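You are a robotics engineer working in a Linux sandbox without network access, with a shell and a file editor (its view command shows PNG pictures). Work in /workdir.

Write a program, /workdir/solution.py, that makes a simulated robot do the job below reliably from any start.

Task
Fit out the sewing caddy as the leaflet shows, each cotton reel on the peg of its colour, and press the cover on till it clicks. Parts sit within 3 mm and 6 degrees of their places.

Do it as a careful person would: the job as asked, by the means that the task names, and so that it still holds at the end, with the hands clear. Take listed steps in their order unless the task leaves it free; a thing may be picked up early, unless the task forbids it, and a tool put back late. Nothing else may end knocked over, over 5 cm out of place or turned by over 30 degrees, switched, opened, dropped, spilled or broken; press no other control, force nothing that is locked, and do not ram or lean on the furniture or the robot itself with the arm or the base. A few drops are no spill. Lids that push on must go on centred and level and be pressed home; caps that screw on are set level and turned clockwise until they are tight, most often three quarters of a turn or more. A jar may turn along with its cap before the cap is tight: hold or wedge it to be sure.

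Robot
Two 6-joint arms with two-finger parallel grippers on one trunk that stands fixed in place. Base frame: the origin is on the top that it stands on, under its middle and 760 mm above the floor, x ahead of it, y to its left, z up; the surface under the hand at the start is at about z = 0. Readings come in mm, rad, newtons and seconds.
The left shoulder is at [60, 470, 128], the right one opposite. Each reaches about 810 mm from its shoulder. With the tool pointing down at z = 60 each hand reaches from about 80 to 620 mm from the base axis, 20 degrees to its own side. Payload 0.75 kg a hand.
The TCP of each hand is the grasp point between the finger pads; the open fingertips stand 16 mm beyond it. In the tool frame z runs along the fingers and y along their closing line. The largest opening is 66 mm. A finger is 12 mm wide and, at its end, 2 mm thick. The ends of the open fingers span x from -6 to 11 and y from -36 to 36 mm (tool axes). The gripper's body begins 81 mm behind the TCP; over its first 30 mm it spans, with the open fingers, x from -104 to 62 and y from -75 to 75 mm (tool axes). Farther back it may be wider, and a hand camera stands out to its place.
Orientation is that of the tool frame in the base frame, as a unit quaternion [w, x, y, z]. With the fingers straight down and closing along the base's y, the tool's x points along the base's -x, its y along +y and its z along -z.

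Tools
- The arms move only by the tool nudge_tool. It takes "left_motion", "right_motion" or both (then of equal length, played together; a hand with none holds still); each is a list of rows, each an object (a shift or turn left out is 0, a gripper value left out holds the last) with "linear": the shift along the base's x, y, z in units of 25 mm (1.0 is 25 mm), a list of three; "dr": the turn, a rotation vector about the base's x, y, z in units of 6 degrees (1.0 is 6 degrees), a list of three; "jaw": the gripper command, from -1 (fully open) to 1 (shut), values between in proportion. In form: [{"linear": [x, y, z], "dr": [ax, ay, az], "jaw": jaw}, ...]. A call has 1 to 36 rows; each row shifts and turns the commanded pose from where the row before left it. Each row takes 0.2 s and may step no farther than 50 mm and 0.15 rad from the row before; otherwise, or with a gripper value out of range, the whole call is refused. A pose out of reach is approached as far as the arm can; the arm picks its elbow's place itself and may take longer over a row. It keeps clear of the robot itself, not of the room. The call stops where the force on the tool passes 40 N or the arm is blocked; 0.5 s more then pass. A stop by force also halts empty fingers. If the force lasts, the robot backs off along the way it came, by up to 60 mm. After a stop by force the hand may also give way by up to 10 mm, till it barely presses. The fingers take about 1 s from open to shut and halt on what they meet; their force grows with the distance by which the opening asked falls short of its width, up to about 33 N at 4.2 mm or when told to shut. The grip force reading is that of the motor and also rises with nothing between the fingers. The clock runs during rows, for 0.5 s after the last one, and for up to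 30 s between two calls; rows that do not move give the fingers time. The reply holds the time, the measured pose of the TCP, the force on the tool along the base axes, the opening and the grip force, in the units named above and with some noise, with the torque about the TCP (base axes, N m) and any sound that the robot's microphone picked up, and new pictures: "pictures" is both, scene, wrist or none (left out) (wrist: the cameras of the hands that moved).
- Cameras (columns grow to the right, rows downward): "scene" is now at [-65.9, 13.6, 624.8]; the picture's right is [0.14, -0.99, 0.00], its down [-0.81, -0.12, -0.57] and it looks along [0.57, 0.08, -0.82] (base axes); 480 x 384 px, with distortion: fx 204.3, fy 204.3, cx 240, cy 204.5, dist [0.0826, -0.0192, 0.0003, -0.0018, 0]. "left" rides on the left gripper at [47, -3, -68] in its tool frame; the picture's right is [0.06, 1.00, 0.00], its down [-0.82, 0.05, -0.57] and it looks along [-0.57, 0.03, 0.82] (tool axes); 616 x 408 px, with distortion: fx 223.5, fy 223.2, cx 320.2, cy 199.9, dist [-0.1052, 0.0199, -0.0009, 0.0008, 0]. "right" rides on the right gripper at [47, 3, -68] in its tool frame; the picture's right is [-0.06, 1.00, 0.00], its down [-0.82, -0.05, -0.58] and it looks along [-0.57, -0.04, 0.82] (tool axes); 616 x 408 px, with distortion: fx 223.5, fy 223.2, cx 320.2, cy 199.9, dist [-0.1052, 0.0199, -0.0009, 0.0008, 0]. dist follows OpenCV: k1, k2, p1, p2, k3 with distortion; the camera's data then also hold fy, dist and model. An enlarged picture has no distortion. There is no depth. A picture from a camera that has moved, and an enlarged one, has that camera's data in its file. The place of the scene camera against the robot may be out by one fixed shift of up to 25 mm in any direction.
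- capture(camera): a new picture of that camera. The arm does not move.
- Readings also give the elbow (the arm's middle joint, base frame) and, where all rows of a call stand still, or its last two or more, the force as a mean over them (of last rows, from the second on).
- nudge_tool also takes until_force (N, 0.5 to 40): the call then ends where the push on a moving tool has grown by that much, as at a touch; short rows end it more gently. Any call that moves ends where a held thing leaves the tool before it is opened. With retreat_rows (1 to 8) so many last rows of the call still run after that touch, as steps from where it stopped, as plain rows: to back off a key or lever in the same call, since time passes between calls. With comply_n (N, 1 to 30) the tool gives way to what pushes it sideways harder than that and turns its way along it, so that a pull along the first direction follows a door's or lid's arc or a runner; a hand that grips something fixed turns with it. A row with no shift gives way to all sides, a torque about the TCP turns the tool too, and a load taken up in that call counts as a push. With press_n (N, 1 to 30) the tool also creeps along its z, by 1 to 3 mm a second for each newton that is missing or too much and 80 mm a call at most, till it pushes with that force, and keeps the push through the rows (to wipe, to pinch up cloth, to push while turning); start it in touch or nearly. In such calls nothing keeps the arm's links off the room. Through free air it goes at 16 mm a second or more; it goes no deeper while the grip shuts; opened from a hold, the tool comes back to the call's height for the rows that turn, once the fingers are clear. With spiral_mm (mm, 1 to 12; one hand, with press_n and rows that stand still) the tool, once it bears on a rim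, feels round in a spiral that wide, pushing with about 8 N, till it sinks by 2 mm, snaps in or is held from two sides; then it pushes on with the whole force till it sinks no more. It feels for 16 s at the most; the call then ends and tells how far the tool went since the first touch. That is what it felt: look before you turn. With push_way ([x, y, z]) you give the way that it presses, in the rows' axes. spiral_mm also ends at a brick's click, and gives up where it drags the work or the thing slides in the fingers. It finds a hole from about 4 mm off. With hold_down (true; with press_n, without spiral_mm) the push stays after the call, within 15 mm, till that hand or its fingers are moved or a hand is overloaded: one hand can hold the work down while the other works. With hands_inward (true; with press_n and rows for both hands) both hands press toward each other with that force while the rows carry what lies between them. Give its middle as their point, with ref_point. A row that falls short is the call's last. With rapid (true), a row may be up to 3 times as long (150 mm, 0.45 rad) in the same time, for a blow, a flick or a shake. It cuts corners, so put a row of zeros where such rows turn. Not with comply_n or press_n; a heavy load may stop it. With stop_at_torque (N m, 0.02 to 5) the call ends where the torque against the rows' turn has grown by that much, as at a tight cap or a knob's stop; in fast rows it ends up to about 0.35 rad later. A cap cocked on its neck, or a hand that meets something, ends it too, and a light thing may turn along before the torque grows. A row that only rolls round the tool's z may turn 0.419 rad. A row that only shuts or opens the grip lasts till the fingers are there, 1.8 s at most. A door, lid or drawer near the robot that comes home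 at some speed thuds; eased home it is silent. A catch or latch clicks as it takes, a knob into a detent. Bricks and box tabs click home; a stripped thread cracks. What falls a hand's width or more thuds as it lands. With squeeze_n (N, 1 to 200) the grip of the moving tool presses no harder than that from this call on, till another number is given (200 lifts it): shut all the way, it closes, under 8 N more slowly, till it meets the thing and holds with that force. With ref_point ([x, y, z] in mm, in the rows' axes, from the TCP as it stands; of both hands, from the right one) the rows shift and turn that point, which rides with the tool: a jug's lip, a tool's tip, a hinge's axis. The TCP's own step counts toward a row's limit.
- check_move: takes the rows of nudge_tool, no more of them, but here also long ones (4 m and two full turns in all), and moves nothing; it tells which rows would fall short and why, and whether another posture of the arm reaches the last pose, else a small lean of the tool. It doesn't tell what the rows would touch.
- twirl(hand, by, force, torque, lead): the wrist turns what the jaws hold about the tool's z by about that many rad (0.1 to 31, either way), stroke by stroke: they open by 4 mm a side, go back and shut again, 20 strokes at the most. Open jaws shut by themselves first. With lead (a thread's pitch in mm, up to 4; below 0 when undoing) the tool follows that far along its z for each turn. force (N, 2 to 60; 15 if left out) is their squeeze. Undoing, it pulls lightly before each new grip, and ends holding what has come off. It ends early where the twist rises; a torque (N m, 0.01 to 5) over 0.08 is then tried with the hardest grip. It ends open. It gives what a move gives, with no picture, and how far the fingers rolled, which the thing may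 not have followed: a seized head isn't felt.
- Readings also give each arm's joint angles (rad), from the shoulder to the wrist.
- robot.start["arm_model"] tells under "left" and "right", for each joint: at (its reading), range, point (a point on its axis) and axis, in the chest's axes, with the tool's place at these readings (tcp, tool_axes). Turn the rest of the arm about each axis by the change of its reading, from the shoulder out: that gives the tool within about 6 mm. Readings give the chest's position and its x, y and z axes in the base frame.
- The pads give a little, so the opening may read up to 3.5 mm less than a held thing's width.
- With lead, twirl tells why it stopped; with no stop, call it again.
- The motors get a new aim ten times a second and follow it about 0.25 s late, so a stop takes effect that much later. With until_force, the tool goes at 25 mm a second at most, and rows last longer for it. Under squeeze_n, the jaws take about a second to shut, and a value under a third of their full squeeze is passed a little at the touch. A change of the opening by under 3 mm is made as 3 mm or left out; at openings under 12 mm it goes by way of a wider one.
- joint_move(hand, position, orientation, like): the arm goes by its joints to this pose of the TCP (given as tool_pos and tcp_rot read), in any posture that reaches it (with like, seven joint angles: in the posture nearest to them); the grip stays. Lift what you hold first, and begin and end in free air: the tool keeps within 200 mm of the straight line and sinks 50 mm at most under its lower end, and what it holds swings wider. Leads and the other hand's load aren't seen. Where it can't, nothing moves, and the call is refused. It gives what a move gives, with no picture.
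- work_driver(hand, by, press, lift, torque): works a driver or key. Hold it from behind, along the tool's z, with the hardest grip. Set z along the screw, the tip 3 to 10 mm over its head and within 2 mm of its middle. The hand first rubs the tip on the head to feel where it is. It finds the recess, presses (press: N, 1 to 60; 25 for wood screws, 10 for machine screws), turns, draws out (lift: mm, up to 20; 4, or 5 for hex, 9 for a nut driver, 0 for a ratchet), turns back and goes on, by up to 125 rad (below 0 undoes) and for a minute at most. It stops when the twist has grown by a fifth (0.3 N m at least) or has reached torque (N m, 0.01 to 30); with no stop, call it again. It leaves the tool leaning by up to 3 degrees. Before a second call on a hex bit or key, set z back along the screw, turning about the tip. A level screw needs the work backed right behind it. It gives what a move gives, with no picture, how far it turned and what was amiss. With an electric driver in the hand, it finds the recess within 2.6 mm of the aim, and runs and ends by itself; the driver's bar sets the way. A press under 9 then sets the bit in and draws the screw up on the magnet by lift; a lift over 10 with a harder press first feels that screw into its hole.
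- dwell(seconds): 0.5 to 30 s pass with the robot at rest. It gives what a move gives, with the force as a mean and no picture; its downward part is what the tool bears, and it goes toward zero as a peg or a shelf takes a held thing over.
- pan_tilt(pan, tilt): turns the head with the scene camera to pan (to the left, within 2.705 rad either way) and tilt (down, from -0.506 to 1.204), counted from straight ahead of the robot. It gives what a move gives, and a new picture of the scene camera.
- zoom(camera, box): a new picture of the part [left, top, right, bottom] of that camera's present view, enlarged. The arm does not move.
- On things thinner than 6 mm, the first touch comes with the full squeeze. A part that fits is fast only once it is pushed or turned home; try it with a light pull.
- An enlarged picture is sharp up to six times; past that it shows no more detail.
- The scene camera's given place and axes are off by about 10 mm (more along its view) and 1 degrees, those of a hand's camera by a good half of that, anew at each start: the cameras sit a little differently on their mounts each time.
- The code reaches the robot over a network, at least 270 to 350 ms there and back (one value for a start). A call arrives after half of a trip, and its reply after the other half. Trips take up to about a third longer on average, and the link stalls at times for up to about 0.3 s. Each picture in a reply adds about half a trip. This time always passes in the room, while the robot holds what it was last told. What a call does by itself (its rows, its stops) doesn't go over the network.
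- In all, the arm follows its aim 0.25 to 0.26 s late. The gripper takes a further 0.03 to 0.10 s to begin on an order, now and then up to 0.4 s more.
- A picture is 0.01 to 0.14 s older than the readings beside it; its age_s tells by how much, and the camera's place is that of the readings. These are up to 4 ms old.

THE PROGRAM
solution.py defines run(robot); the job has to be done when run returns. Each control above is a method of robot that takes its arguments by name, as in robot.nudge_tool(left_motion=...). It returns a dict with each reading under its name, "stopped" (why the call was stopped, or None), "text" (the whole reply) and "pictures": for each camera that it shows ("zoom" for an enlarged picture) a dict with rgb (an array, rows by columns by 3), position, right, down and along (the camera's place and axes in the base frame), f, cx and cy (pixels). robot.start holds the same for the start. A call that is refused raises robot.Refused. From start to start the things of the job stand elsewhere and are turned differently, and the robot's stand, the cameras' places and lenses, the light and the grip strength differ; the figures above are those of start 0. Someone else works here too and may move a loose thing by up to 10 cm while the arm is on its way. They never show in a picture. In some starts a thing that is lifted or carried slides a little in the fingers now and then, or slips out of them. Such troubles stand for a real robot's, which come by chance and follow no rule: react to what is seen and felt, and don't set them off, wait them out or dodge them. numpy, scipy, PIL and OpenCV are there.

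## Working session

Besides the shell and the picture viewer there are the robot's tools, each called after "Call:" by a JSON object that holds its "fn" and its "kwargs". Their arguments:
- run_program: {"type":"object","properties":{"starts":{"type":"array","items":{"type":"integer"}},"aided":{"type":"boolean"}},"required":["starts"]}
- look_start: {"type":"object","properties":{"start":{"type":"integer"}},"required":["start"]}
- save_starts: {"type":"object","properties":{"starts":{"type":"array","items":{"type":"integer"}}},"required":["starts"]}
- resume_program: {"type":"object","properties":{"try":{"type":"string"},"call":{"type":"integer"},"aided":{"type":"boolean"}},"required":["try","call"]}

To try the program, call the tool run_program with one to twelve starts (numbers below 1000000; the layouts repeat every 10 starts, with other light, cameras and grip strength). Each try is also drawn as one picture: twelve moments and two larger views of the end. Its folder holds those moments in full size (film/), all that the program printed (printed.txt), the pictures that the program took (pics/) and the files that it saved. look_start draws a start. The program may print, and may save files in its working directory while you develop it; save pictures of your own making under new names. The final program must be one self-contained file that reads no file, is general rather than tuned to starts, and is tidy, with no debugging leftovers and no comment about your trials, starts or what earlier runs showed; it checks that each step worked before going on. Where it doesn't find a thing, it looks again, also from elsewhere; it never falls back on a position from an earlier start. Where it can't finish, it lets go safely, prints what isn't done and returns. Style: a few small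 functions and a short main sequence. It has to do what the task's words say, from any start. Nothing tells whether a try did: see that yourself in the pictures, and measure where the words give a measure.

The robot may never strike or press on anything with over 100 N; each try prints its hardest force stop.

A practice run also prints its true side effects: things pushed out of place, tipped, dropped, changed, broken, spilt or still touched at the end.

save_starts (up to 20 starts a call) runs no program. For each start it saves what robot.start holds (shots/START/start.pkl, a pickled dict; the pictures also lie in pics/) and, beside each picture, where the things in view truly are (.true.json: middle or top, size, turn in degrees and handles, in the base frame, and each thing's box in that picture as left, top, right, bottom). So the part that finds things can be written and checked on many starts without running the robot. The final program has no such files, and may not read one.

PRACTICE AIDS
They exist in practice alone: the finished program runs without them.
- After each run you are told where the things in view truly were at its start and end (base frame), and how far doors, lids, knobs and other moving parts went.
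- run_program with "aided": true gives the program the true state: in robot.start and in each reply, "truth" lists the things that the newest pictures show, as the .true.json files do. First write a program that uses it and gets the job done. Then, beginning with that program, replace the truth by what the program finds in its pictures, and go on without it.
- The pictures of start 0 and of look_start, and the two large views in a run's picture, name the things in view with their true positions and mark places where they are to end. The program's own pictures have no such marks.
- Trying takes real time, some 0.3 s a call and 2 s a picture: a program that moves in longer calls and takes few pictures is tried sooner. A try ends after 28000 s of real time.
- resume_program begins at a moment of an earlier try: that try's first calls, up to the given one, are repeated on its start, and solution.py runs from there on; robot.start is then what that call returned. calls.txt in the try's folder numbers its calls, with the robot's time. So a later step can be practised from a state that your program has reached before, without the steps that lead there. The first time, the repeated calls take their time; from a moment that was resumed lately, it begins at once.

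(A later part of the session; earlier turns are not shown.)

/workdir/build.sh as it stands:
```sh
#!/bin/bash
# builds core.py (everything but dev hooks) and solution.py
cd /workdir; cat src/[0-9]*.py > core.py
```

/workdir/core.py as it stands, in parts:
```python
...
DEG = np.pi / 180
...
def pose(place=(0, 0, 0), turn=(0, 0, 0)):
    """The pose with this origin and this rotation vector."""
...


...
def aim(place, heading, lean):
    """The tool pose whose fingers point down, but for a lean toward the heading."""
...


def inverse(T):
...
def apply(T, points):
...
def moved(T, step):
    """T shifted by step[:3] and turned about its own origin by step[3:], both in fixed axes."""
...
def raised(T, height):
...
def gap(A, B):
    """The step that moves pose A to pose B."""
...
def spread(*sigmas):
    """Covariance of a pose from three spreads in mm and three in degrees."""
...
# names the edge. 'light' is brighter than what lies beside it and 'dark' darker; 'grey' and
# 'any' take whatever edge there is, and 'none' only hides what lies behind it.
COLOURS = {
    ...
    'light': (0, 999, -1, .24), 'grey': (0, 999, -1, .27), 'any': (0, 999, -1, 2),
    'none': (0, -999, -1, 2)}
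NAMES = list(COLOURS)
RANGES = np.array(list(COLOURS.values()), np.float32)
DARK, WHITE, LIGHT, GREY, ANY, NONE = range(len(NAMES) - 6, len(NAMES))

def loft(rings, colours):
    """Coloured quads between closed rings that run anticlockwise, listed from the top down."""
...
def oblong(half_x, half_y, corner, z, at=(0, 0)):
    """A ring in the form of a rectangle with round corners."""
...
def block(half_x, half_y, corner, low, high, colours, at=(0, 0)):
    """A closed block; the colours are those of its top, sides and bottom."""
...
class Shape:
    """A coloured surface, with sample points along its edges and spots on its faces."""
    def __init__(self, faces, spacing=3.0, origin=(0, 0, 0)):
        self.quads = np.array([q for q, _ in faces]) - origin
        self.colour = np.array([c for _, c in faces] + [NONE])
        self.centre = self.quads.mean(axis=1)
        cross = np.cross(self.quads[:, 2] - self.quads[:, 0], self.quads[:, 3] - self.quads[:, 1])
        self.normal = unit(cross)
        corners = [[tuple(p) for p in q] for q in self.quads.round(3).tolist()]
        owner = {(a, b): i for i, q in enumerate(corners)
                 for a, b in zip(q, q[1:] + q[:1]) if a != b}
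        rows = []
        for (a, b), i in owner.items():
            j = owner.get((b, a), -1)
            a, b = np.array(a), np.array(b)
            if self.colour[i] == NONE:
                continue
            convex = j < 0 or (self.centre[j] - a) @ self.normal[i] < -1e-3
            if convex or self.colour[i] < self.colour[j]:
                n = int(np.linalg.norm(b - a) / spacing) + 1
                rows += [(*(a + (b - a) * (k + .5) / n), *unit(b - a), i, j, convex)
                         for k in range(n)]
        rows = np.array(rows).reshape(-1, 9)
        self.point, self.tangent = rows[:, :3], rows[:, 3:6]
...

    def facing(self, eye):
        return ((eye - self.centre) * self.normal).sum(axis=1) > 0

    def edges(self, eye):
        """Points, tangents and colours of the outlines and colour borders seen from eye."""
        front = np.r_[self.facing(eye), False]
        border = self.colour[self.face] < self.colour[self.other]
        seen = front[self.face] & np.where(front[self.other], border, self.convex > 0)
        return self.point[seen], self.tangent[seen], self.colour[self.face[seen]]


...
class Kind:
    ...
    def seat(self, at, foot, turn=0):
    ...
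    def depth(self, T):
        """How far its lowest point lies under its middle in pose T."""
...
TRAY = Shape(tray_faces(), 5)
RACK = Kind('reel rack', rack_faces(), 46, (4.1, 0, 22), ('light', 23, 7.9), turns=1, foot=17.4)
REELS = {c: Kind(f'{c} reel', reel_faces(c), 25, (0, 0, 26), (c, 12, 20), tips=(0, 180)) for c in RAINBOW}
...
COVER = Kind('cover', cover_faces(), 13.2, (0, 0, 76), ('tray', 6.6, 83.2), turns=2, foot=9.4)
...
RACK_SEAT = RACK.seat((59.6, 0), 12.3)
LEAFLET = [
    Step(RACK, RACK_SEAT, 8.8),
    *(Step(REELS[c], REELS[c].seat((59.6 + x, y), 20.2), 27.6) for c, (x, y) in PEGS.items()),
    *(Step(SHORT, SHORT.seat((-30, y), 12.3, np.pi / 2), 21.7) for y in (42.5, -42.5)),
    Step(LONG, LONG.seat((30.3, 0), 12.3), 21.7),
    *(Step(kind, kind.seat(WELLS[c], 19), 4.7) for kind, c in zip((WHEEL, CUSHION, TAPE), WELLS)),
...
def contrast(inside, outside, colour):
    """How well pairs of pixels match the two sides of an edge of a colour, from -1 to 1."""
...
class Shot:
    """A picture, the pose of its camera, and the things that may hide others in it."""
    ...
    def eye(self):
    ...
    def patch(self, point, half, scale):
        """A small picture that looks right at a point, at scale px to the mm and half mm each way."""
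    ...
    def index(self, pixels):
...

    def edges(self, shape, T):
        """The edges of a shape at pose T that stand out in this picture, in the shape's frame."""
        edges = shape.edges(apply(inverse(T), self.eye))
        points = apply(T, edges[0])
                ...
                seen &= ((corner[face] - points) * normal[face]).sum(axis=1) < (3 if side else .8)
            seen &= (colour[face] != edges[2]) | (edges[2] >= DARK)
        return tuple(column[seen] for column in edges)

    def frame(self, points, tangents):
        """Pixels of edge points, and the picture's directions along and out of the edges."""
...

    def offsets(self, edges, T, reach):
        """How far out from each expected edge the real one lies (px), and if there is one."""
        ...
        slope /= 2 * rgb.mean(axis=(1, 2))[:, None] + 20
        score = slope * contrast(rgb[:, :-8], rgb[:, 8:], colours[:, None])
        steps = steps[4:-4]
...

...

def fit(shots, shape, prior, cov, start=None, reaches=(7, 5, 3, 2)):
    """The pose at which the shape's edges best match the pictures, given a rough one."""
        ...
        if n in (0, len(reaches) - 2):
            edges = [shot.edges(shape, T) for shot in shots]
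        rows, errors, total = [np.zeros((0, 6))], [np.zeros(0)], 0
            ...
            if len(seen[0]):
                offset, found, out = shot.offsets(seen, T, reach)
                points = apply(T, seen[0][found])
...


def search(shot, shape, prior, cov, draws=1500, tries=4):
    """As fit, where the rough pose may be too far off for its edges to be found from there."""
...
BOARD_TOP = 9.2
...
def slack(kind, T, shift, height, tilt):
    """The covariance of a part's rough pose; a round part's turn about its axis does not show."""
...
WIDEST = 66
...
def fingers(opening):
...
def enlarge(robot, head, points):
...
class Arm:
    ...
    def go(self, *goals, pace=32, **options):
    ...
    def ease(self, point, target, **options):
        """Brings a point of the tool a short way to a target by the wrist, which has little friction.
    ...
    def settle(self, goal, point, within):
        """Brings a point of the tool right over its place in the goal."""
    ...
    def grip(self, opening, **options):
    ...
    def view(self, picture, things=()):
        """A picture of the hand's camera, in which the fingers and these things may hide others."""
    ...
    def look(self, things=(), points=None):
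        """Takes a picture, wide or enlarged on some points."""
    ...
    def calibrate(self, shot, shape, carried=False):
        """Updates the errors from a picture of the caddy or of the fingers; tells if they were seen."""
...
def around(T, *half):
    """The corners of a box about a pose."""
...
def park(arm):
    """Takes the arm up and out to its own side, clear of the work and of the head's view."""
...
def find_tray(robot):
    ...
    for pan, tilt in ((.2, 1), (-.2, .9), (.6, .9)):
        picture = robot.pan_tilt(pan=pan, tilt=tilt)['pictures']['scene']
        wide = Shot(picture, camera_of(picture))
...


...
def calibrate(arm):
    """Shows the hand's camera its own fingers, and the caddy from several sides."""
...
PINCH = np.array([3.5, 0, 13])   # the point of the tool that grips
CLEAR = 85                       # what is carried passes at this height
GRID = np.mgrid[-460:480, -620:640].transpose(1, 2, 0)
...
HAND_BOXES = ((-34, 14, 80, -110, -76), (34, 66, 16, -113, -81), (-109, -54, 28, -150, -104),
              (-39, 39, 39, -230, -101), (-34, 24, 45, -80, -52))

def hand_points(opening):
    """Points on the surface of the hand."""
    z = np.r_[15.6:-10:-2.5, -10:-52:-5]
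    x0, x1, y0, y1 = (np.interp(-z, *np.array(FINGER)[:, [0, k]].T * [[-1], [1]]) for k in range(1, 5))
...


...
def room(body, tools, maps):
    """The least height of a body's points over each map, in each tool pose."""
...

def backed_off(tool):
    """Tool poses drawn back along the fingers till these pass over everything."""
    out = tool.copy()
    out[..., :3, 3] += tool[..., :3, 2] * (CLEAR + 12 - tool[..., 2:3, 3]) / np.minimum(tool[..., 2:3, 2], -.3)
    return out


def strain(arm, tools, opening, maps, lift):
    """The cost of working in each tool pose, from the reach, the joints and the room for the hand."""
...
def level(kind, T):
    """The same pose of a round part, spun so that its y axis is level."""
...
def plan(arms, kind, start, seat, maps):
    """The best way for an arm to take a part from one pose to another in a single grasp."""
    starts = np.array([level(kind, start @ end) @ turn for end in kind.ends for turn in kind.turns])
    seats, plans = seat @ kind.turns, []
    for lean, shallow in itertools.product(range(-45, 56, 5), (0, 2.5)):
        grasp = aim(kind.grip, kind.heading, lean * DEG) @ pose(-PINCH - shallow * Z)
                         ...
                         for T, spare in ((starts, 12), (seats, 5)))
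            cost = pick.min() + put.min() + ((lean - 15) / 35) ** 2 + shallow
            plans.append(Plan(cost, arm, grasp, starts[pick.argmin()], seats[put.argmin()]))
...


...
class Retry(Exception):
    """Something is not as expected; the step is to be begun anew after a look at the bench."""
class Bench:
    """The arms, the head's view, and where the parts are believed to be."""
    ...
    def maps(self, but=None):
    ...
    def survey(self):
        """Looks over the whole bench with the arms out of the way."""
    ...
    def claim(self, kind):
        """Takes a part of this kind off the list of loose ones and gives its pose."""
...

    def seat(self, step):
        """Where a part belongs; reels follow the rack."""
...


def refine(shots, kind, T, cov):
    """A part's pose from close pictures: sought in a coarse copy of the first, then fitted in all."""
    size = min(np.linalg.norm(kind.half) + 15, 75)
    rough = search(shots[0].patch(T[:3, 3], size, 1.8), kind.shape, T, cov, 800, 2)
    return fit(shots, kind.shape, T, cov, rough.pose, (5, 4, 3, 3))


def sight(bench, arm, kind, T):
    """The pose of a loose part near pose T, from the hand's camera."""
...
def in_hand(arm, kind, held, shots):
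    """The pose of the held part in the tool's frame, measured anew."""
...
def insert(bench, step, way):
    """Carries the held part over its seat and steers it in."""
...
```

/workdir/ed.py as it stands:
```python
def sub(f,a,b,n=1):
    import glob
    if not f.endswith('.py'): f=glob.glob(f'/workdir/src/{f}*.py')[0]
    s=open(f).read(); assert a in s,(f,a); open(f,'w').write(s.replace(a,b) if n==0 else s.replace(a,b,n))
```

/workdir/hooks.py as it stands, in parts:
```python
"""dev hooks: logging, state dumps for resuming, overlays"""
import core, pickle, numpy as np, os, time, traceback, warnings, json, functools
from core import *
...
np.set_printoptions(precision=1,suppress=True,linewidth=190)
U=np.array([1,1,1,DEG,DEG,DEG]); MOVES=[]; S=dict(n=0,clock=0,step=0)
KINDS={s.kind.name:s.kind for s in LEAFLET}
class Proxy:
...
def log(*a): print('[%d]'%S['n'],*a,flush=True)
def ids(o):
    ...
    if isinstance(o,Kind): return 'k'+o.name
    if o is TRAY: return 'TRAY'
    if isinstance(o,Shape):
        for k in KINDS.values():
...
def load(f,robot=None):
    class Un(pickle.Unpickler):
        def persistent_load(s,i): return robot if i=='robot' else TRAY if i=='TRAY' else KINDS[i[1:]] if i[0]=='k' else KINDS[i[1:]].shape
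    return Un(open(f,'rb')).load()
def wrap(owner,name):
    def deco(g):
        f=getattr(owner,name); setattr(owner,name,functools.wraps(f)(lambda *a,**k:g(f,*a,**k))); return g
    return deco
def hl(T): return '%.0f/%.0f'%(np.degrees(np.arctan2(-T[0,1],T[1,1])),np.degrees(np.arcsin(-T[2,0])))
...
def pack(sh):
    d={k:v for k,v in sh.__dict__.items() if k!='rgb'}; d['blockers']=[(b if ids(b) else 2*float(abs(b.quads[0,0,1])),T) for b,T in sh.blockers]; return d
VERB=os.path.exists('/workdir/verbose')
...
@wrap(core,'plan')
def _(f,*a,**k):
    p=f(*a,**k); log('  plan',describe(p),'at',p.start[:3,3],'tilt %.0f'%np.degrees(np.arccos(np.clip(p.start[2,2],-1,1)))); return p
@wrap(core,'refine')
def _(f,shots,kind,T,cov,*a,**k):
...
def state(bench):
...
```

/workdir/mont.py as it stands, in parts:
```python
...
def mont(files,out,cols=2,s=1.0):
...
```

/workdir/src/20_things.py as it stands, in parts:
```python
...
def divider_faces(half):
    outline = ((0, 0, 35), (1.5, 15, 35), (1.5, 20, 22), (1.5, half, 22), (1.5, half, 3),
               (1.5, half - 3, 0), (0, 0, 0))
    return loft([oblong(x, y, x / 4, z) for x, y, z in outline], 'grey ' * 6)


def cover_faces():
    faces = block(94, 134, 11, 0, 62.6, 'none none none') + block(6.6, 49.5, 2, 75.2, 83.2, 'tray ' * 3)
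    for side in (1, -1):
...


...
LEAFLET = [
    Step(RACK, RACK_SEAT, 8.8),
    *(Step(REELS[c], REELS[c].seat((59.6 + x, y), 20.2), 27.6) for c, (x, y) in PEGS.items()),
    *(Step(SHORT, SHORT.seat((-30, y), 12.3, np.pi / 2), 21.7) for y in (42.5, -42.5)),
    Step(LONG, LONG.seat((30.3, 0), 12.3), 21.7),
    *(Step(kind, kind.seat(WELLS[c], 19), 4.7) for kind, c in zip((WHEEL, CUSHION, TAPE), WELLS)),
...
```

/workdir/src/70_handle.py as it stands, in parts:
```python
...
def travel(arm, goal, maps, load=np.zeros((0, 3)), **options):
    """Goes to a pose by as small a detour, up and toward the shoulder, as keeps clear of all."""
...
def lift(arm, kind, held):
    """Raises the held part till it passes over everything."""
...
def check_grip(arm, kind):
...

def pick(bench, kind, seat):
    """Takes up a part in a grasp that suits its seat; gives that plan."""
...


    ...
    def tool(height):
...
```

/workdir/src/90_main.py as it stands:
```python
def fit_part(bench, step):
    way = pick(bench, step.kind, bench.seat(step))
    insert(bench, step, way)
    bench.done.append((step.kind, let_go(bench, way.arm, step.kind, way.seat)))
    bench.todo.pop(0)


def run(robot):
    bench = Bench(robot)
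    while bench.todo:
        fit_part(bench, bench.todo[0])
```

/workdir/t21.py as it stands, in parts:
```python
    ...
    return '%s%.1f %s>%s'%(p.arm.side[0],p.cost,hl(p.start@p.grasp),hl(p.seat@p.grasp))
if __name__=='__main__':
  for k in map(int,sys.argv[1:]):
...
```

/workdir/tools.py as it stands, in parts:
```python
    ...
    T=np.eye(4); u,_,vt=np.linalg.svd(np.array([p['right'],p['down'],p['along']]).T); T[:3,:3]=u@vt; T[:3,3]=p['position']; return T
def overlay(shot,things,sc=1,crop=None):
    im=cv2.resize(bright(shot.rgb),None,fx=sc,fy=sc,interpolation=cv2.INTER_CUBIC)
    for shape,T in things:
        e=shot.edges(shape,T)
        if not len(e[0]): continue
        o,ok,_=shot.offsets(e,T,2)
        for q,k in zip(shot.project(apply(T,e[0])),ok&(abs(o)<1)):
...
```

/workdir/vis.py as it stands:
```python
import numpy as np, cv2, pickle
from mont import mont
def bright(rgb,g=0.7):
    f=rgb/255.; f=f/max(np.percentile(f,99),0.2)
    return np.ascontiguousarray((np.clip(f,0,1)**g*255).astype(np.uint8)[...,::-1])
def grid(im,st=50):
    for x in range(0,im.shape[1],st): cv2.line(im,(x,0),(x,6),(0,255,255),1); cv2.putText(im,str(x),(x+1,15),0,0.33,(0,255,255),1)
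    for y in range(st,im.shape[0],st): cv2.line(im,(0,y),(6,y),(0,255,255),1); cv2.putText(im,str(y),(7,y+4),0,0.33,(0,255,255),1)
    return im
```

```bash
cd /workdir; cat > ov.py <<'E'
"""ov.py RUN tagprefix... : overlays of logged refine calls"""
from hooks import *
from tools import overlay, mont
import glob, sys
from PIL import Image
def picfile(run,n):
    calls=[l.split() for l in open(run+'/calls.txt')]; ns=[int(c[0]) for c in calls if c and c[0].isdigit() and c[3] in('zoom','capture','pan_tilt')]
    files=sorted((f for f in glob.glob(run+'/pics/*.png') if not os.path.basename(f).startswith('000_')),key=lambda f:int(os.path.basename(f).split('_')[0]))
    return files[ns.index(n)-len(ns)]
def unpack(run,d):
    sh=Shot({'rgb':np.array(Image.open(picfile(run,d['n'])).convert('RGB')),'f':1,'cx':0,'cy':0},d['camera'],d['gains']); sh.__dict__.update(d)
    sh.blockers=[(fingers(b) if isinstance(b,float) else b,T) for b,T in d['blockers']]; return sh
def case(f):
    run=f.split('/o/')[0]; shots,*rest=load(f); return [unpack(run,d) for d in shots],*rest
def cases(run,pat): return sorted(glob.glob(f'runs/{run}/o/*{pat}*.pkl'))
if __name__=='__main__':
    ims=[]
    for t in sys.argv[2:]:
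        for f in cases(sys.argv[1],t):
            shots,kind,T,cov,R=case(f); im=overlay(shots[-1],[(kind.shape,R)]); cv2.putText(im,os.path.basename(f)[:-4],(5,18),0,.55,(0,255,255),1); ims.append(im)
    mont(ims,'v/a.png',2 if len(ims)<=4 else 3,1 if len(ims)<=6 else .8)
E
export OMP_NUM_THREADS=1 OPENBLAS_NUM_THREADS=1; python ov.py 018_start1 0236 0245 0248 0257 0305 0335
```

```text
(no output)
```

View /workdir/v/a.png

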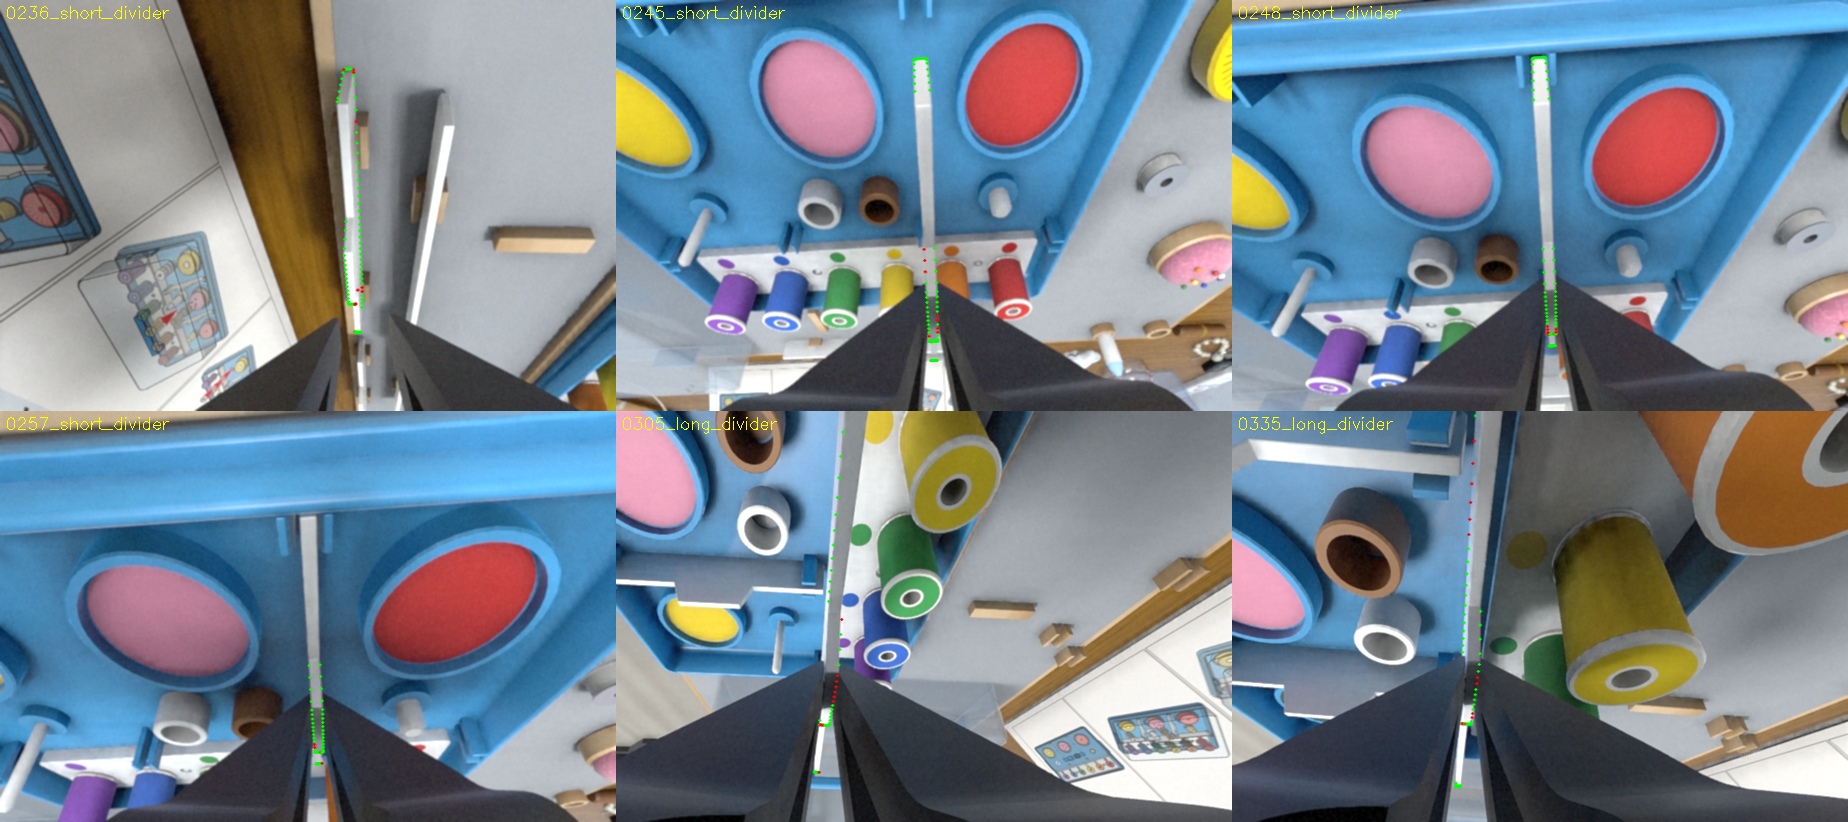

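```bash
cd /workdir; export OMP_NUM_THREADS=1 OPENBLAS_NUM_THREADS=1; python ov.py 018_start1 0424 0435 0441 0465 0412 0383
```

```text
(no output)
```

View /workdir/v/a.png

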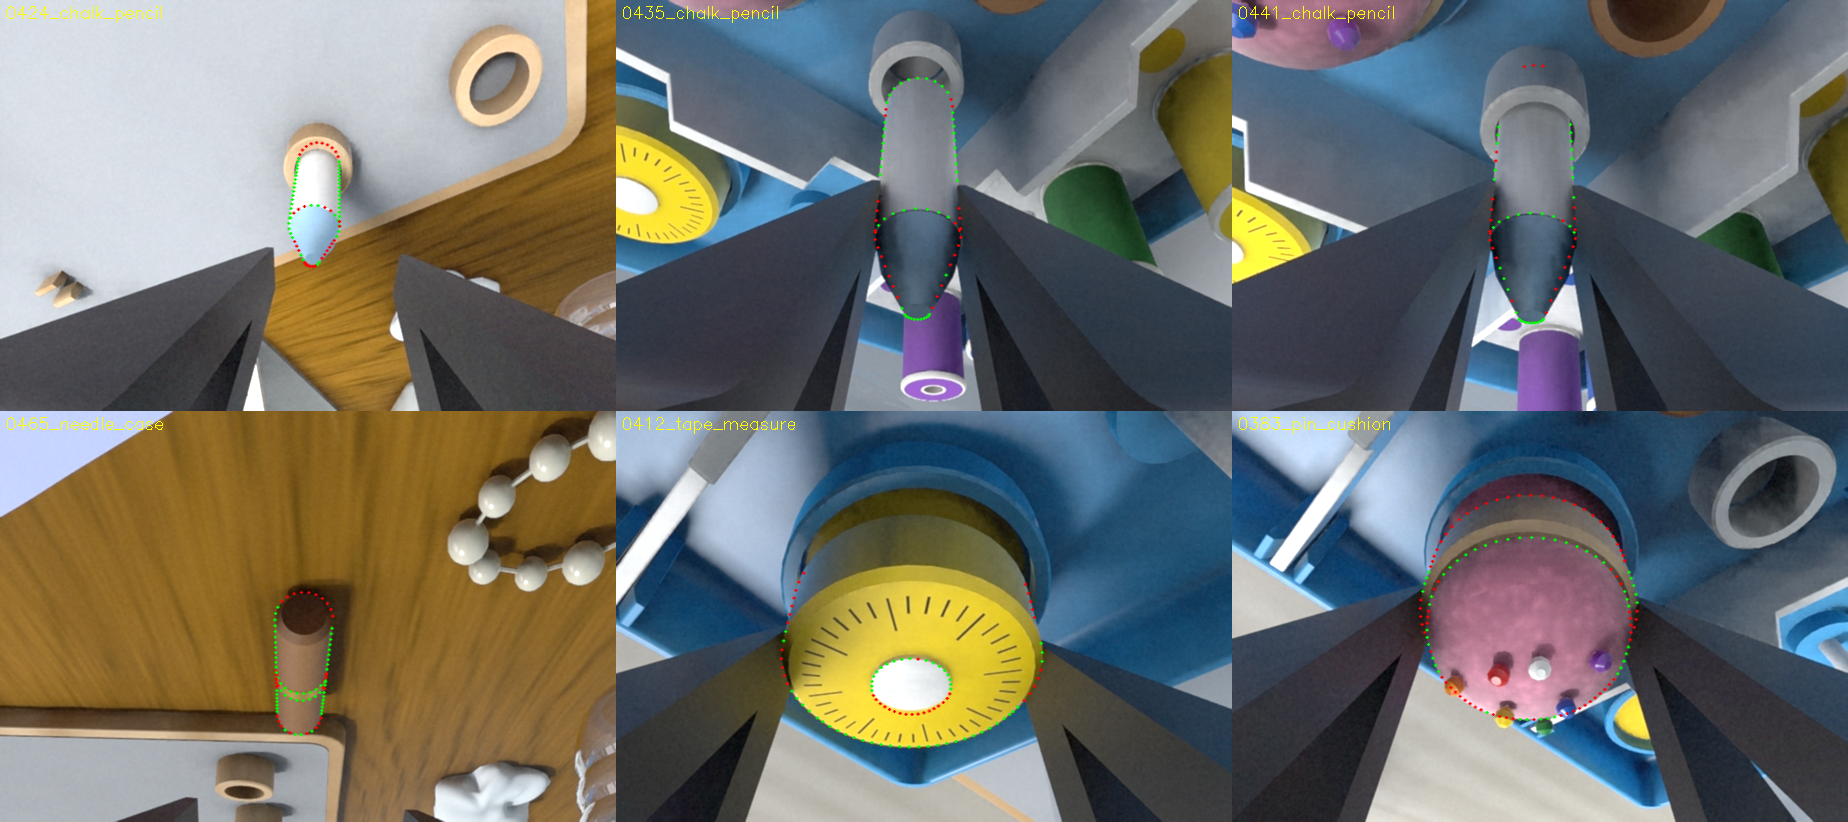

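```bash
cd /workdir; export OMP_NUM_THREADS=1 OPENBLAS_NUM_THREADS=1; cat > t22.py <<'E'
from hooks import *
import glob
bench,_=load(glob.glob('runs/018_start1/state_14_463*')[0]); step=LEAFLET[14]; kind=step.kind
T=bench.claim(kind); maps=bench.maps(); print(T)
for end in (np.eye(4),pose(turn=np.pi*Y)):
  starts=np.array([level(kind,T@end)@t for t in kind.turns]); seats=step.seat@kind.turns
  for lean in (-60,-55,-50,-45,-40,-35,-30,30,35,40,45,50,55,60):
    grasp=aim(kind.grip,0,lean*DEG)@pose(-PINCH)
    a=strain(bench.arms[0],starts@grasp,27,maps,85); b=[strain(arm,seats@grasp,20,maps,70) for arm in bench.arms]
    print(lean,'pick %.1f'%a.min(),hl(starts[a.argmin()]@grasp),'put',['%.1f %s'%(c.min(),hl(seats[c.argmin()]@grasp)) for c in b], room(hand_points(27),starts[[0,12]]@grasp,maps)[-1])
E
python t22.py
```

```text
[[ -0.   -1.    0.1 223.7]
 [ -0.    0.1   1.  367.8]
 [ -1.   -0.   -0.    7.3]
 [  0.    0.    0.    1. ]]
-60 pick inf -94/32 put ['0.7 150/-60', 'inf -0/-60'] [-172.9 -421.6]
-55 pick inf -94/37 put ['0.4 150/-55', 'inf -0/-55'] [-165.3 -388.9]
-50 pick inf -94/42 put ['0.3 60/-50', 'inf -0/-50'] [-191.5 -366.5]
-45 pick inf -94/47 put ['0.2 30/-45', '1.6 -90/-45'] [-188.7 -342. ]
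-40 pick inf -94/52 put ['0.2 30/-40', '0.6 -90/-40'] [-200.  -344.9]
-35 pick inf -94/57 put ['0.1 30/-35', '0.6 -90/-35'] [-212.7 -374.4]
-30 pick inf -94/62 put ['0.1 15/-30', '0.4 165/-30'] [-224.4 -371.7]
30 pick inf -94/58 put ['0.0 -60/30', '0.0 90/30'] [-366.  -248.3]
35 pick inf -94/53 put ['0.0 -60/35', '0.1 90/35'] [-376.6 -235.2]
40 pick inf -94/48 put ['0.1 -45/40', '0.4 90/40'] [-340.8 -224.1]
45 pick inf -94/43 put ['0.3 -45/45', '0.5 90/45'] [-342.4 -225.9]
50 pick inf -94/38 put ['0.4 -150/50', '0.7 90/50'] [-353.7 -215.9]
55 pick inf -94/33 put ['0.4 -150/55', '0.9 90/55'] [-376.1 -201.7]
60 pick inf -94/28 put ['0.6 -105/60', '5.1 90/60'] [-408.8 -193.4]
-60 pick 0.3 86/28 put ['0.7 150/-60', 'inf -0/-60'] [   2.7 -235.3]
-55 pick 0.3 86/33 put ['0.4 150/-55', 'inf -0/-55'] [   2.5 -236.7]
-50 pick 0.3 86/38 put ['0.3 60/-50', 'inf -0/-50'] [   2.3 -218.1]
-45 pick 0.3 86/43 put ['0.2 30/-45', '1.6 -90/-45'] [   2.1 -203.5]
-40 pick inf 86/48 put ['0.2 30/-40', '0.6 -90/-40'] [  -0.6 -205.8]
-35 pick inf 86/53 put ['0.1 30/-35', '0.6 -90/-35'] [ -10.4 -189.9]
-30 pick inf 86/58 put ['0.1 15/-30', '0.4 165/-30'] [ -20.2 -178. ]
30 pick inf 86/62 put ['0.0 -60/30', '0.0 90/30'] [-148.   -35.8]
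35 pick inf 86/57 put ['0.0 -60/35', '0.1 90/35'] [-164.6  -21.8]
40 pick inf 86/52 put ['0.1 -45/40', '0.4 90/40'] [-180.    -7.7]
45 pick 0.4 -94/-43 put ['0.3 -45/45', '0.5 90/45'] [-194.1    2.1]
50 pick 0.1 -94/-38 put ['0.4 -150/50', '0.7 90/50'] [-206.6    2.3]
55 pick 0.1 -94/-33 put ['0.4 -150/55', '0.9 90/55'] [-232.5    2.5]
60 pick 0.1 -94/-28 put ['0.6 -105/60', '5.1 90/60'] [-236.7    2.8]
```

```bash
cd /workdir; export OMP_NUM_THREADS=1 OPENBLAS_NUM_THREADS=1; python - <<'E'
from ed import sub
sub('20','''    outline = ((0, 0, 35), (1.5, 15, 35), (1.5, 20, 22), (1.5, half, 22), (1.5, half, 3),
               (1.5, half - 3, 0), (0, 0, 0))
    return loft([oblong(x, y, x / 4, z) for x, y, z in outline], 'grey ' * 6)
''','''    along = np.linspace(20, half - 3, half // 25)
    side = [*((y, 0) for y in along), (half, 3), (half, 22), *((y, 22) for y in along[::-1]), (15, 35)]
    outline = np.array(side + [(-y, z) for y, z in side[::-1]])
    core = np.c_[outline[:, 0] * .9, np.full(len(outline), 11)]
    return loft([np.insert(ring, 0, x, axis=1) for x, ring in ((1.5, core), (1.5, outline), (-1.5, outline), (-1.5, core))],
                'grey ' * 3)
''')
s=open('src/20_things.py').read().replace('12.3','13').replace('20.2)','21)').replace('21.7)','21)').replace("RACK_SEAT, 8.8","RACK_SEAT, 8.1").replace("(-30, y)","(-31, y)").replace("LONG.seat((30.3, 0)","LONG.seat((30.6, 0)")
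s=s.replace("block(94, 134, 11, 0, 62.6, 'none none none')","block(94, 134, 11, 0, 62.6, 'clear clear clear')")
open('src/20_things.py','w').write(s)
sub('10',"""# 'any' take whatever edge there is, and 'none' only hides what lies behind it.""","""# 'any' take whatever edge there is; 'none' only hides what lies behind it, 'clear' not even that.""")
sub('10',"""    'none': (0, -999, -1, 2)}""","""    'none': (0, -999, -1, 2), 'clear': (0, -999, -1, 2)}""")
sub('10',"DARK, WHITE, LIGHT, GREY, ANY, NONE = range(len(NAMES) - 6, len(NAMES))","DARK, WHITE, LIGHT, GREY, ANY, NONE, GLASS = range(len(NAMES) - 7, len(NAMES))")
sub('10',"if self.colour[i] == NONE:","if self.colour[i] >= NONE:")
sub('10',"""        return ((eye - self.centre) * self.normal).sum(axis=1) > 0""","""        return (((eye - self.centre) * self.normal).sum(axis=1) > 0) & (self.colour[:-1] != GLASS)""")
sub('10','''    def edges(self, eye):
        """Points, tangents and colours of the outlines and colour borders seen from eye."""
        front = np.r_[self.facing(eye), False]
        border = self.colour[self.face] < self.colour[self.other]
        seen = front[self.face] & np.where(front[self.other], border, self.convex > 0)
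        return self.point[seen], self.tangent[seen], self.colour[self.face[seen]]
''','''    def edges(self, eye, creases=False):
        """Points, tangents and colours of the outlines, colour borders and creases seen from eye."""
        front = np.r_[self.facing(eye), False]
        mine, others = self.colour[self.face], self.colour[self.other]
        sharp = (self.normal[self.face] * self.normal[self.other]).sum(axis=1) < .8
        crease = creases & sharp & (mine == others) & (self.face < self.other) & front[self.other]
        seen = front[self.face] & (crease | np.where(front[self.other], mine < others, self.convex > 0))
        return self.point[seen], self.tangent[seen], np.where(crease, ANY, mine)[seen]
''')
sub('10',"if convex or self.colour[i] < self.colour[j]:","if convex or self.colour[i] < self.colour[j] or self.normal[i] @ self.normal[j] < .8:")
sub('30','''    def edges(self, shape, T):
        """The edges of a shape at pose T that stand out in this picture, in the shape's frame."""
        edges = shape.edges(apply(inverse(T), self.eye))''','''    def edges(self, shape, T, close=False):
        """The edges of a shape at pose T that stand out in this picture, in the shape's frame."""
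        edges = shape.edges(apply(inverse(T), self.eye), close)''')
sub('30',"seen &= (colour[face] != edges[2]) | (edges[2] >= DARK)","seen &= (colour[face] != edges[2]) | (edges[2] >= DARK) | close")
sub('30',"def offsets(self, edges, T, reach):","def offsets(self, edges, T, reach, close=False):")
sub('30',"score = slope * contrast(rgb[:, :-8], rgb[:, 8:], colours[:, None])","score = slope * (contrast(rgb[:, :-8], rgb[:, 8:], colours[:, None]) + .6 * close)")
sub('30',"reaches=(7, 5, 3, 2)):","reaches=(7, 5, 3, 2), close=False):")
sub('30',"shot.edges(shape, T) for","shot.edges(shape, T, close) for")
sub('30',"shot.offsets(seen, T, reach)","shot.offsets(seen, T, reach, close)")
sub('60',"rough.pose, (5, 4, 3, 3))","rough.pose, (5, 4, 3, 3), close=True)")
sub('tools.py',"def overlay(shot,things,sc=1,crop=None):","def overlay(shot,things,sc=1,crop=None,close=True):")
sub('tools.py',"e=shot.edges(shape,T)","e=shot.edges(shape,T,close)")
sub('tools.py',"shot.offsets(e,T,2)","shot.offsets(e,T,3,close)")
sub('ov.py',"shots,kind,T,cov,R=case(f); im=overlay(shots[-1],[(kind.shape,R)])","shots,kind,T,cov,R0=case(f); r=RAW['refine'](shots,kind,T,cov); R=r.pose; print(os.path.basename(f),gap(R0,R)/U,'%.2f'%r.share,r.count); im=overlay(shots[-1],[(kind.shape,R)])")
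sub('hooks.py',"f=getattr(owner,name); setattr","f=getattr(owner,name); RAW.setdefault(name,f); setattr")
sub('hooks.py',"MOVES=[];","MOVES=[]; RAW={};")
E
./build.sh;  python ov.py 018_start1 0245 0248 0305 0435 0465 0412
```

```text
0245_short_divider.pkl [-0.9  0.1  2.3  0.2  2.1  0.2] 0.76 103
0248_short_divider.pkl [-0.1 -0.   0.1 -0.   0.3  0. ] 0.90 122
0305_long_divider.pkl [-0.4 -1.3 -0.5 -0.2  1.9 -0.1] 0.96 172
0435_chalk_pencil.pkl [-0.1  0.2  0.2 -0.2 -0.1  0. ] 0.67 122
0465_needle_case.pkl [-0.  -0.1 -0.1  0.3 -0.  -0. ] 0.79 100
0412_tape_measure.pkl [ 0.3  0.3  0.  -0.5  0.5 -0.5] 0.54 234
```

View /workdir/v/a.png

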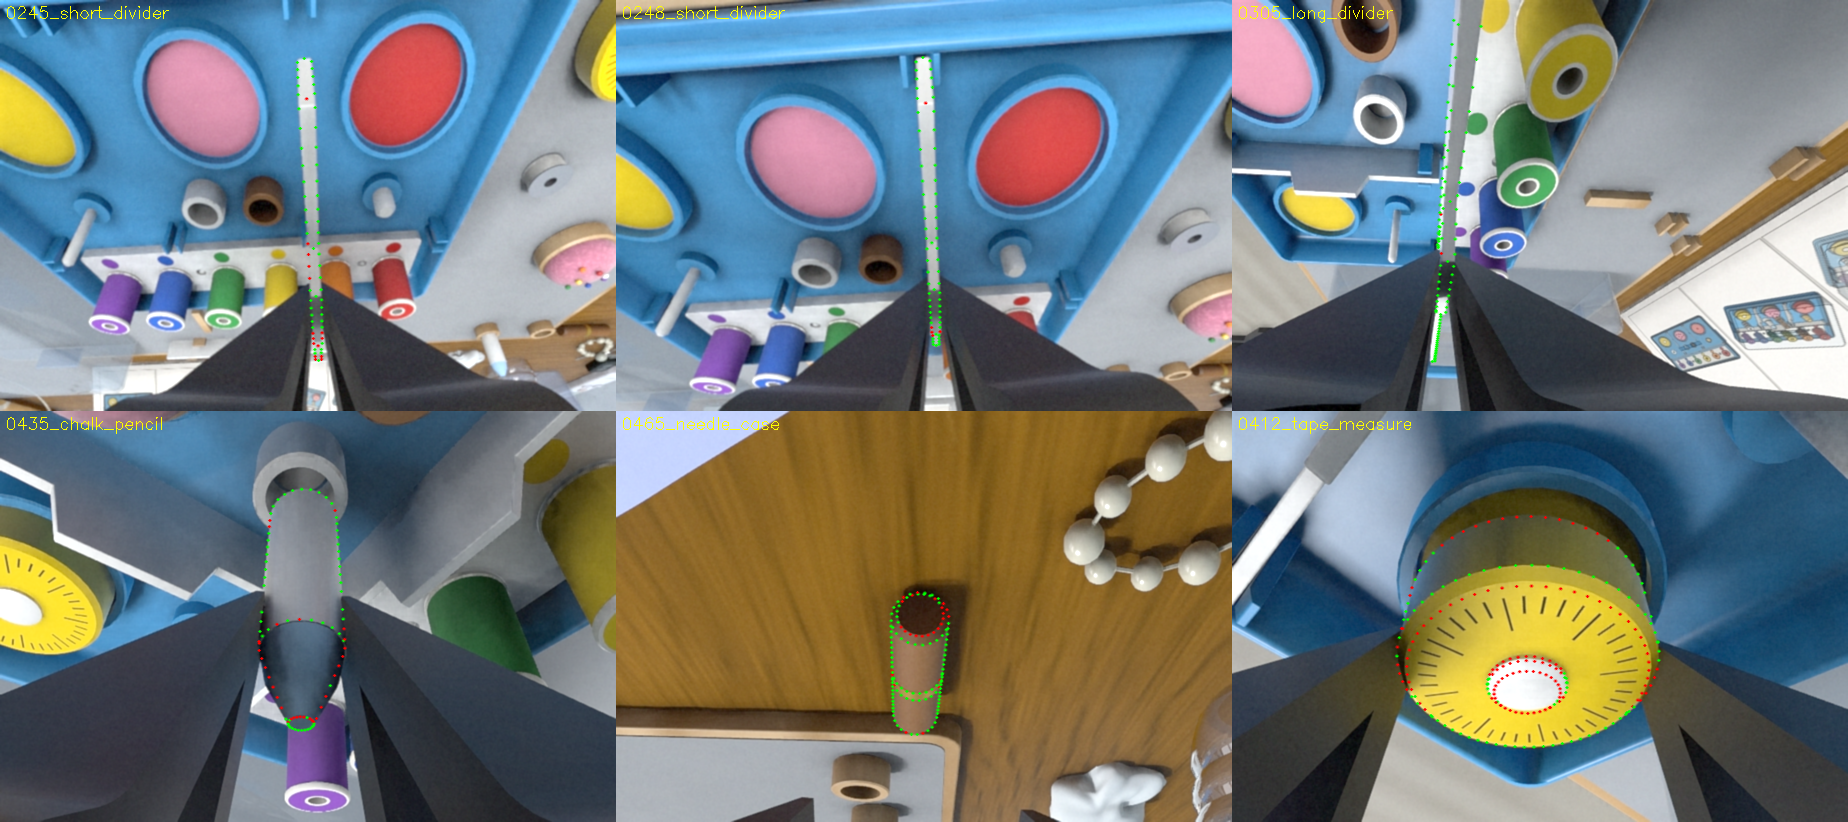

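```bash
cd /workdir; export OMP_NUM_THREADS=1 OPENBLAS_NUM_THREADS=1; python - <<'E'
from ed import sub
sub('60','''    rough = search(shots[0].patch(T[:3, 3], size, 1.8), kind.shape, T, cov, 800, 2)
    return fit(shots, kind.shape, T, cov, rough.pose, (5, 4, 3, 3), close=True)
''','''    rough = search(shots[0].patch(T[:3, 3], size, 1.8), kind.shape, T, cov, 800, 2)
    near, far = (fit(shots, kind.shape, T, cov, start, (7, 5, 4, 3, 3), close=True) for start in (T, rough.pose))
    return far if far.count * far.share > 1.1 * near.count * near.share else near
''')
sub('55','''    out[..., :3, 3] += tool[..., :3, 2] * (CLEAR + 12 - tool[..., 2:3, 3]) / np.minimum(tool[..., 2:3, 2], -.3)
''','''    out[..., :3, 3] += tool[..., :3, 2] * headroom(tool)[..., None] / np.minimum(tool[..., 2:3, 2], -.3)
''')
sub('55','''def backed_off(tool):''','''def headroom(tool):
    """How far the tool has to rise for its fingers to pass over everything."""
    return np.maximum(CLEAR + 12 - tool[..., 2, 3], 35)


def backed_off(tool):''')
sub('55','''    seats, plans = seat @ kind.turns, []
    for lean, shallow in itertools.product(range(-45, 56, 5), (0, 2.5)):''','''    seats, plans = level(kind, seat) @ kind.turns, []
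    usual = 15 if seat[2, 2] > .5 else 75
    for lean, shallow in itertools.product(range(usual - 75, usual + 46, 5), (0, 2.5)):''')
sub('55',"((lean - 15) / 35) ** 2","((lean - usual) / 35) ** 2")
s=open('src/70_handle.py').read()
s=s[:s.index('def pick(')]+'''def approach(bench, kind, T, seat):
    """Brings a hand near a part and looks at it; gives the plan for the pose seen from there."""
    maps = bench.maps()
    way = plan(bench.arms, kind, T, seat, maps)
    for _ in range(3):
        if not np.isfinite(way.cost):
            break
        arm = way.arm
        park(bench.arms[arm is bench.arms[0]])
        travel(arm, backed_off(way.start @ way.grasp), maps, opening=min(kind.width + 12, WIDEST))
        T = sight(bench, arm, kind, T)
        way = plan([arm], kind, T, seat, maps)
        if np.linalg.norm(gap(arm.tool, backed_off(way.start @ way.grasp)) * [1, 1, 1, 60, 60, 60]) < 25:
            break
    return way


def pick(kind, way):
    """Lowers the hand round the part, grips it and lifts it."""
    arm, goal = way.arm, way.start @ way.grasp
    arm.go(raised(goal, headroom(goal)), raised(goal, 20))
    arm.go(goal, pace=12)
    arm.settle(goal, PINCH, 1.2)
    arm.look()
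    arm.grip(0)
    check_grip(arm, kind)
    lift(arm, kind, inverse(way.grasp))
    check_grip(arm, kind)


def look_at_seat(bench, arm, kind, held):
    """Calibrates the arm on the caddy and measures the held part in the same view."""
    check_grip(arm, kind)
    things = bench.things()
    wide = arm.look([*things[1:], (kind.shape, arm.tool @ held)])
    arm.calibrate(wide, TRAY)
    box = around(arm.tool @ held, *kind.half + 8)
    shots = [wide, arm.look(things, box)]
    wide.camera = shots[1].camera
    if kind in REELS.values():
        bench.track_rack(wide)
    wide.blockers = shots[1].blockers
    if not kind.round:
        shots.append(enlarge(bench.robot, bench.head, box))
        shots[2].blockers = [*wide.blockers, (HAND_BODY, arm.tool)]
    return in_hand(arm, kind, held, shots)


def misfit(kind, T, seat):
    """By how much a part is off its seat: mm across, mm in height, and degrees."""
    step = gap(seat, T)
    turn = np.arccos(min(T[:3, 2] @ seat[:3, 2], 1)) if kind.round else np.linalg.norm(step[3:])
    return np.array([np.linalg.norm(step[:2]), step[2], turn / DEG])


def carry(bench, kind, way):
    """Takes the held part to above its place."""
    above = raised(way.seat, CLEAR - way.seat[2, 3] + kind.depth(way.seat))
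    travel(way.arm, above @ way.grasp, bench.maps(), apply(inverse(way.grasp), kind.shape.quads[::3, 0]))


def insert(bench, step, way):
    """Steers the held part into its seat; tells whether it went in."""
    arm, kind, held = way.arm, step.kind, inverse(way.grasp)
    foot, spin = -kind.half[2] * Z, inverse(bench.seat(step)) @ way.seat

    def part(height):
        return raised(bench.seat(step) @ spin, height)

    def height():
        return gap(part(0), arm.tool @ held)[2]

    held = look_at_seat(bench, arm, kind, held)
    for _ in range(6):
        arm.go(part(step.depth + 6) @ inverse(held), pace=16)
        held = look_at_seat(bench, arm, kind, held)
        arm.settle(part(step.depth + 3) @ inverse(held), apply(held, foot), .6)
        arm.ease(apply(held, foot), apply(part(max(step.depth - 9, -2)), foot), free=False)
        if height() < step.depth - 2.5:
            arm.go(part(-4) @ inverse(held), pace=8, free=False)
            held = look_at_seat(bench, arm, kind, held)
            if kind is COVER or (misfit(kind, arm.tool @ held, part(0)) < (4, 2.5, 7)).all():
                return True
        arm.go(raised(arm.tool, step.depth + 6 - height()), pace=8, free=False)
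    return False


def press_home(arm):
    for k in range(6):
        arm.go(raised(arm.tool, -8 - 5 * k), pace=8, free=False)
        print(arm.tool[:3,3], arm.reply[arm.side+'_force'])
    print(arm.reply['text'])


def let_go(bench, arm, kind, seat):
    """Opens the fingers, takes them away, and gives the pose in which the part stays."""
    arm.grip(kind.width + 5)
    arm.go(raised(arm.tool, headroom(arm.tool)), pace=16)
    shot = arm.look(bench.things(), around(seat, *kind.half + 15))
    return refine([shot], kind, seat, slack(kind, seat, 1.5, 2, 2)).pose


def lay_down(bench, kind, way):
    """Sets the held part down where the plan says, and lists it as loose again."""
    carry(bench, kind, way)
    way.arm.go(raised(way.seat @ way.grasp, -2), pace=12, free=False)
    bench.loose.insert(0, (kind, let_go(bench, way.arm, kind, way.seat)))


def stopover(bench, kind, T, seat):
    """A pose on the free part of the board from which the part can be taken to its seat."""
    maps = bench.maps()
    free = np.uint8(abs(maps[-1] - BOARD_TOP) < 1) * (GRID[..., 0] < 150) * (GRID[..., 1] > 0)
    spot = GRID[np.unravel_index(cv2.distanceTransform(free, cv2.DIST_L2, 3).argmax(), free.shape)]
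    T = pose((*spot, BOARD_TOP + kind.depth(T)), gap(np.eye(4), T)[3:])
    stops = [moved(T, np.r_[0, 0, 0, 0, 0, turn * DEG]) for turn in range(0, 360, 45)]
    return stops


'''
s=s.replace('''    T = pose((*spot, BOARD_TOP + kind.depth(T)), gap(np.eye(4), T)[3:])
    stops = [moved(T, np.r_[0, 0, 0, 0, 0, turn * DEG]) for turn in range(0, 360, 45)]
    return stops
''','''    shift = np.r_[spot, BOARD_TOP + kind.depth(T)] - T[:3, 3]
    stops = [moved(T, np.r_[shift, 0, 0, turn * DEG]) for turn in range(0, 360, 45)]
    return min(stops, key=lambda stop: plan(bench.arms, kind, T, stop, maps).cost
               + plan(bench.arms, kind, stop, seat, maps).cost)
''')
open('src/70_handle.py','w').write(s)
sub('60','''    def seat(self, step):''','''    def track_rack(self, shot):
        """Measures the rack anew, as it has some play on its pins."""
        rack = self.done[0][1]
        shot.blockers = [thing for thing in shot.blockers if thing[1] is not rack]
        found = fit([shot], RACK.shape, RACK_SEAT, spread(1, 1, .2, .1, .1, .5), rack, (4, 3, 2, 2))
        if found.share > .5 and found.count > 50:
            self.done[0] = RACK, found.pose

    def seat(self, step):''')
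sub('55','''

def hand_points(''','''HAND_BODY = Shape([face for x0, x1, y, z0, z1 in HAND_BOXES
                   for face in block((x1 - x0) / 2, y, 5, z0, z1, 'dark ' * 3, ((x0 + x1) / 2, 0))], 20)


def hand_points(''')
open('src/90_main.py','w').write('''def fit_part(bench, step):
    kind, seat = step.kind, bench.seat(step)
    way = approach(bench, kind, bench.claim(kind), seat)
    if not np.isfinite(way.cost):
        way = approach(bench, kind, way.start, stopover(bench, kind, way.start, seat))
        if not np.isfinite(way.cost):
            raise Retry(f'the {kind.name} cannot be gripped')
        pick(kind, way)
        return lay_down(bench, kind, way)
    pick(kind, way)
    carry(bench, kind, way)
    if not insert(bench, step, way):
        return lay_down(bench, kind, way._replace(seat=way.start))
    if kind is COVER:
        press_home(way.arm)
    T = let_go(bench, way.arm, kind, way.seat)
    if (misfit(kind, T, way.seat) > (4, 3, 6)).any():
        raise Retry(f'the {kind.name} does not sit right')
    bench.done.append((kind, T))
    bench.todo.pop(0)


def run(robot):
    bench = Bench(robot)
    while bench.todo:
        fit_part(bench, bench.todo[0])
''')
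sub('hooks.py',"def _(f,*a,**k):\n    p=f(*a,**k); log('  plan'","def _(f,*a,**k):\n    p=f(*a,**k)\n    if sys._getframe(2).f_code.co_name!='<lambda>': log('  plan'")
sub('hooks.py',"(p.start[2,2],-1,1)))); return p","(p.start[2,2],-1,1))))\n    return p")
sub('hooks.py',"import core,","import core, sys,")
sub('hooks.py',"    if o is TRAY: return 'TRAY'","    if o is TRAY: return 'TRAY'\n    if o is HAND_BODY: return 'HAND'")
sub('hooks.py',"TRAY if i=='TRAY' else","TRAY if i=='TRAY' else HAND_BODY if i=='HAND' else")
E
cat > solution.py <<'E'
import sys; sys.path.insert(0,'/workdir')
from hooks import *
def run(robot):
    bench=Bench(Proxy(robot)); fails=0
    for k in range(30):
        if not bench.todo or fails>3: break
        try: core.fit_part(bench,bench.todo[0])
        except Retry as e:
            log('RETRY',e); fails+=1; bench.survey()
    state(bench); print('.'*3000)
E
sed -i "s/print('.'\*3000)/print(' '*3000+'end')/" solution.py; ./build.sh; python -c "import hooks"
```

```text
(no output)
```

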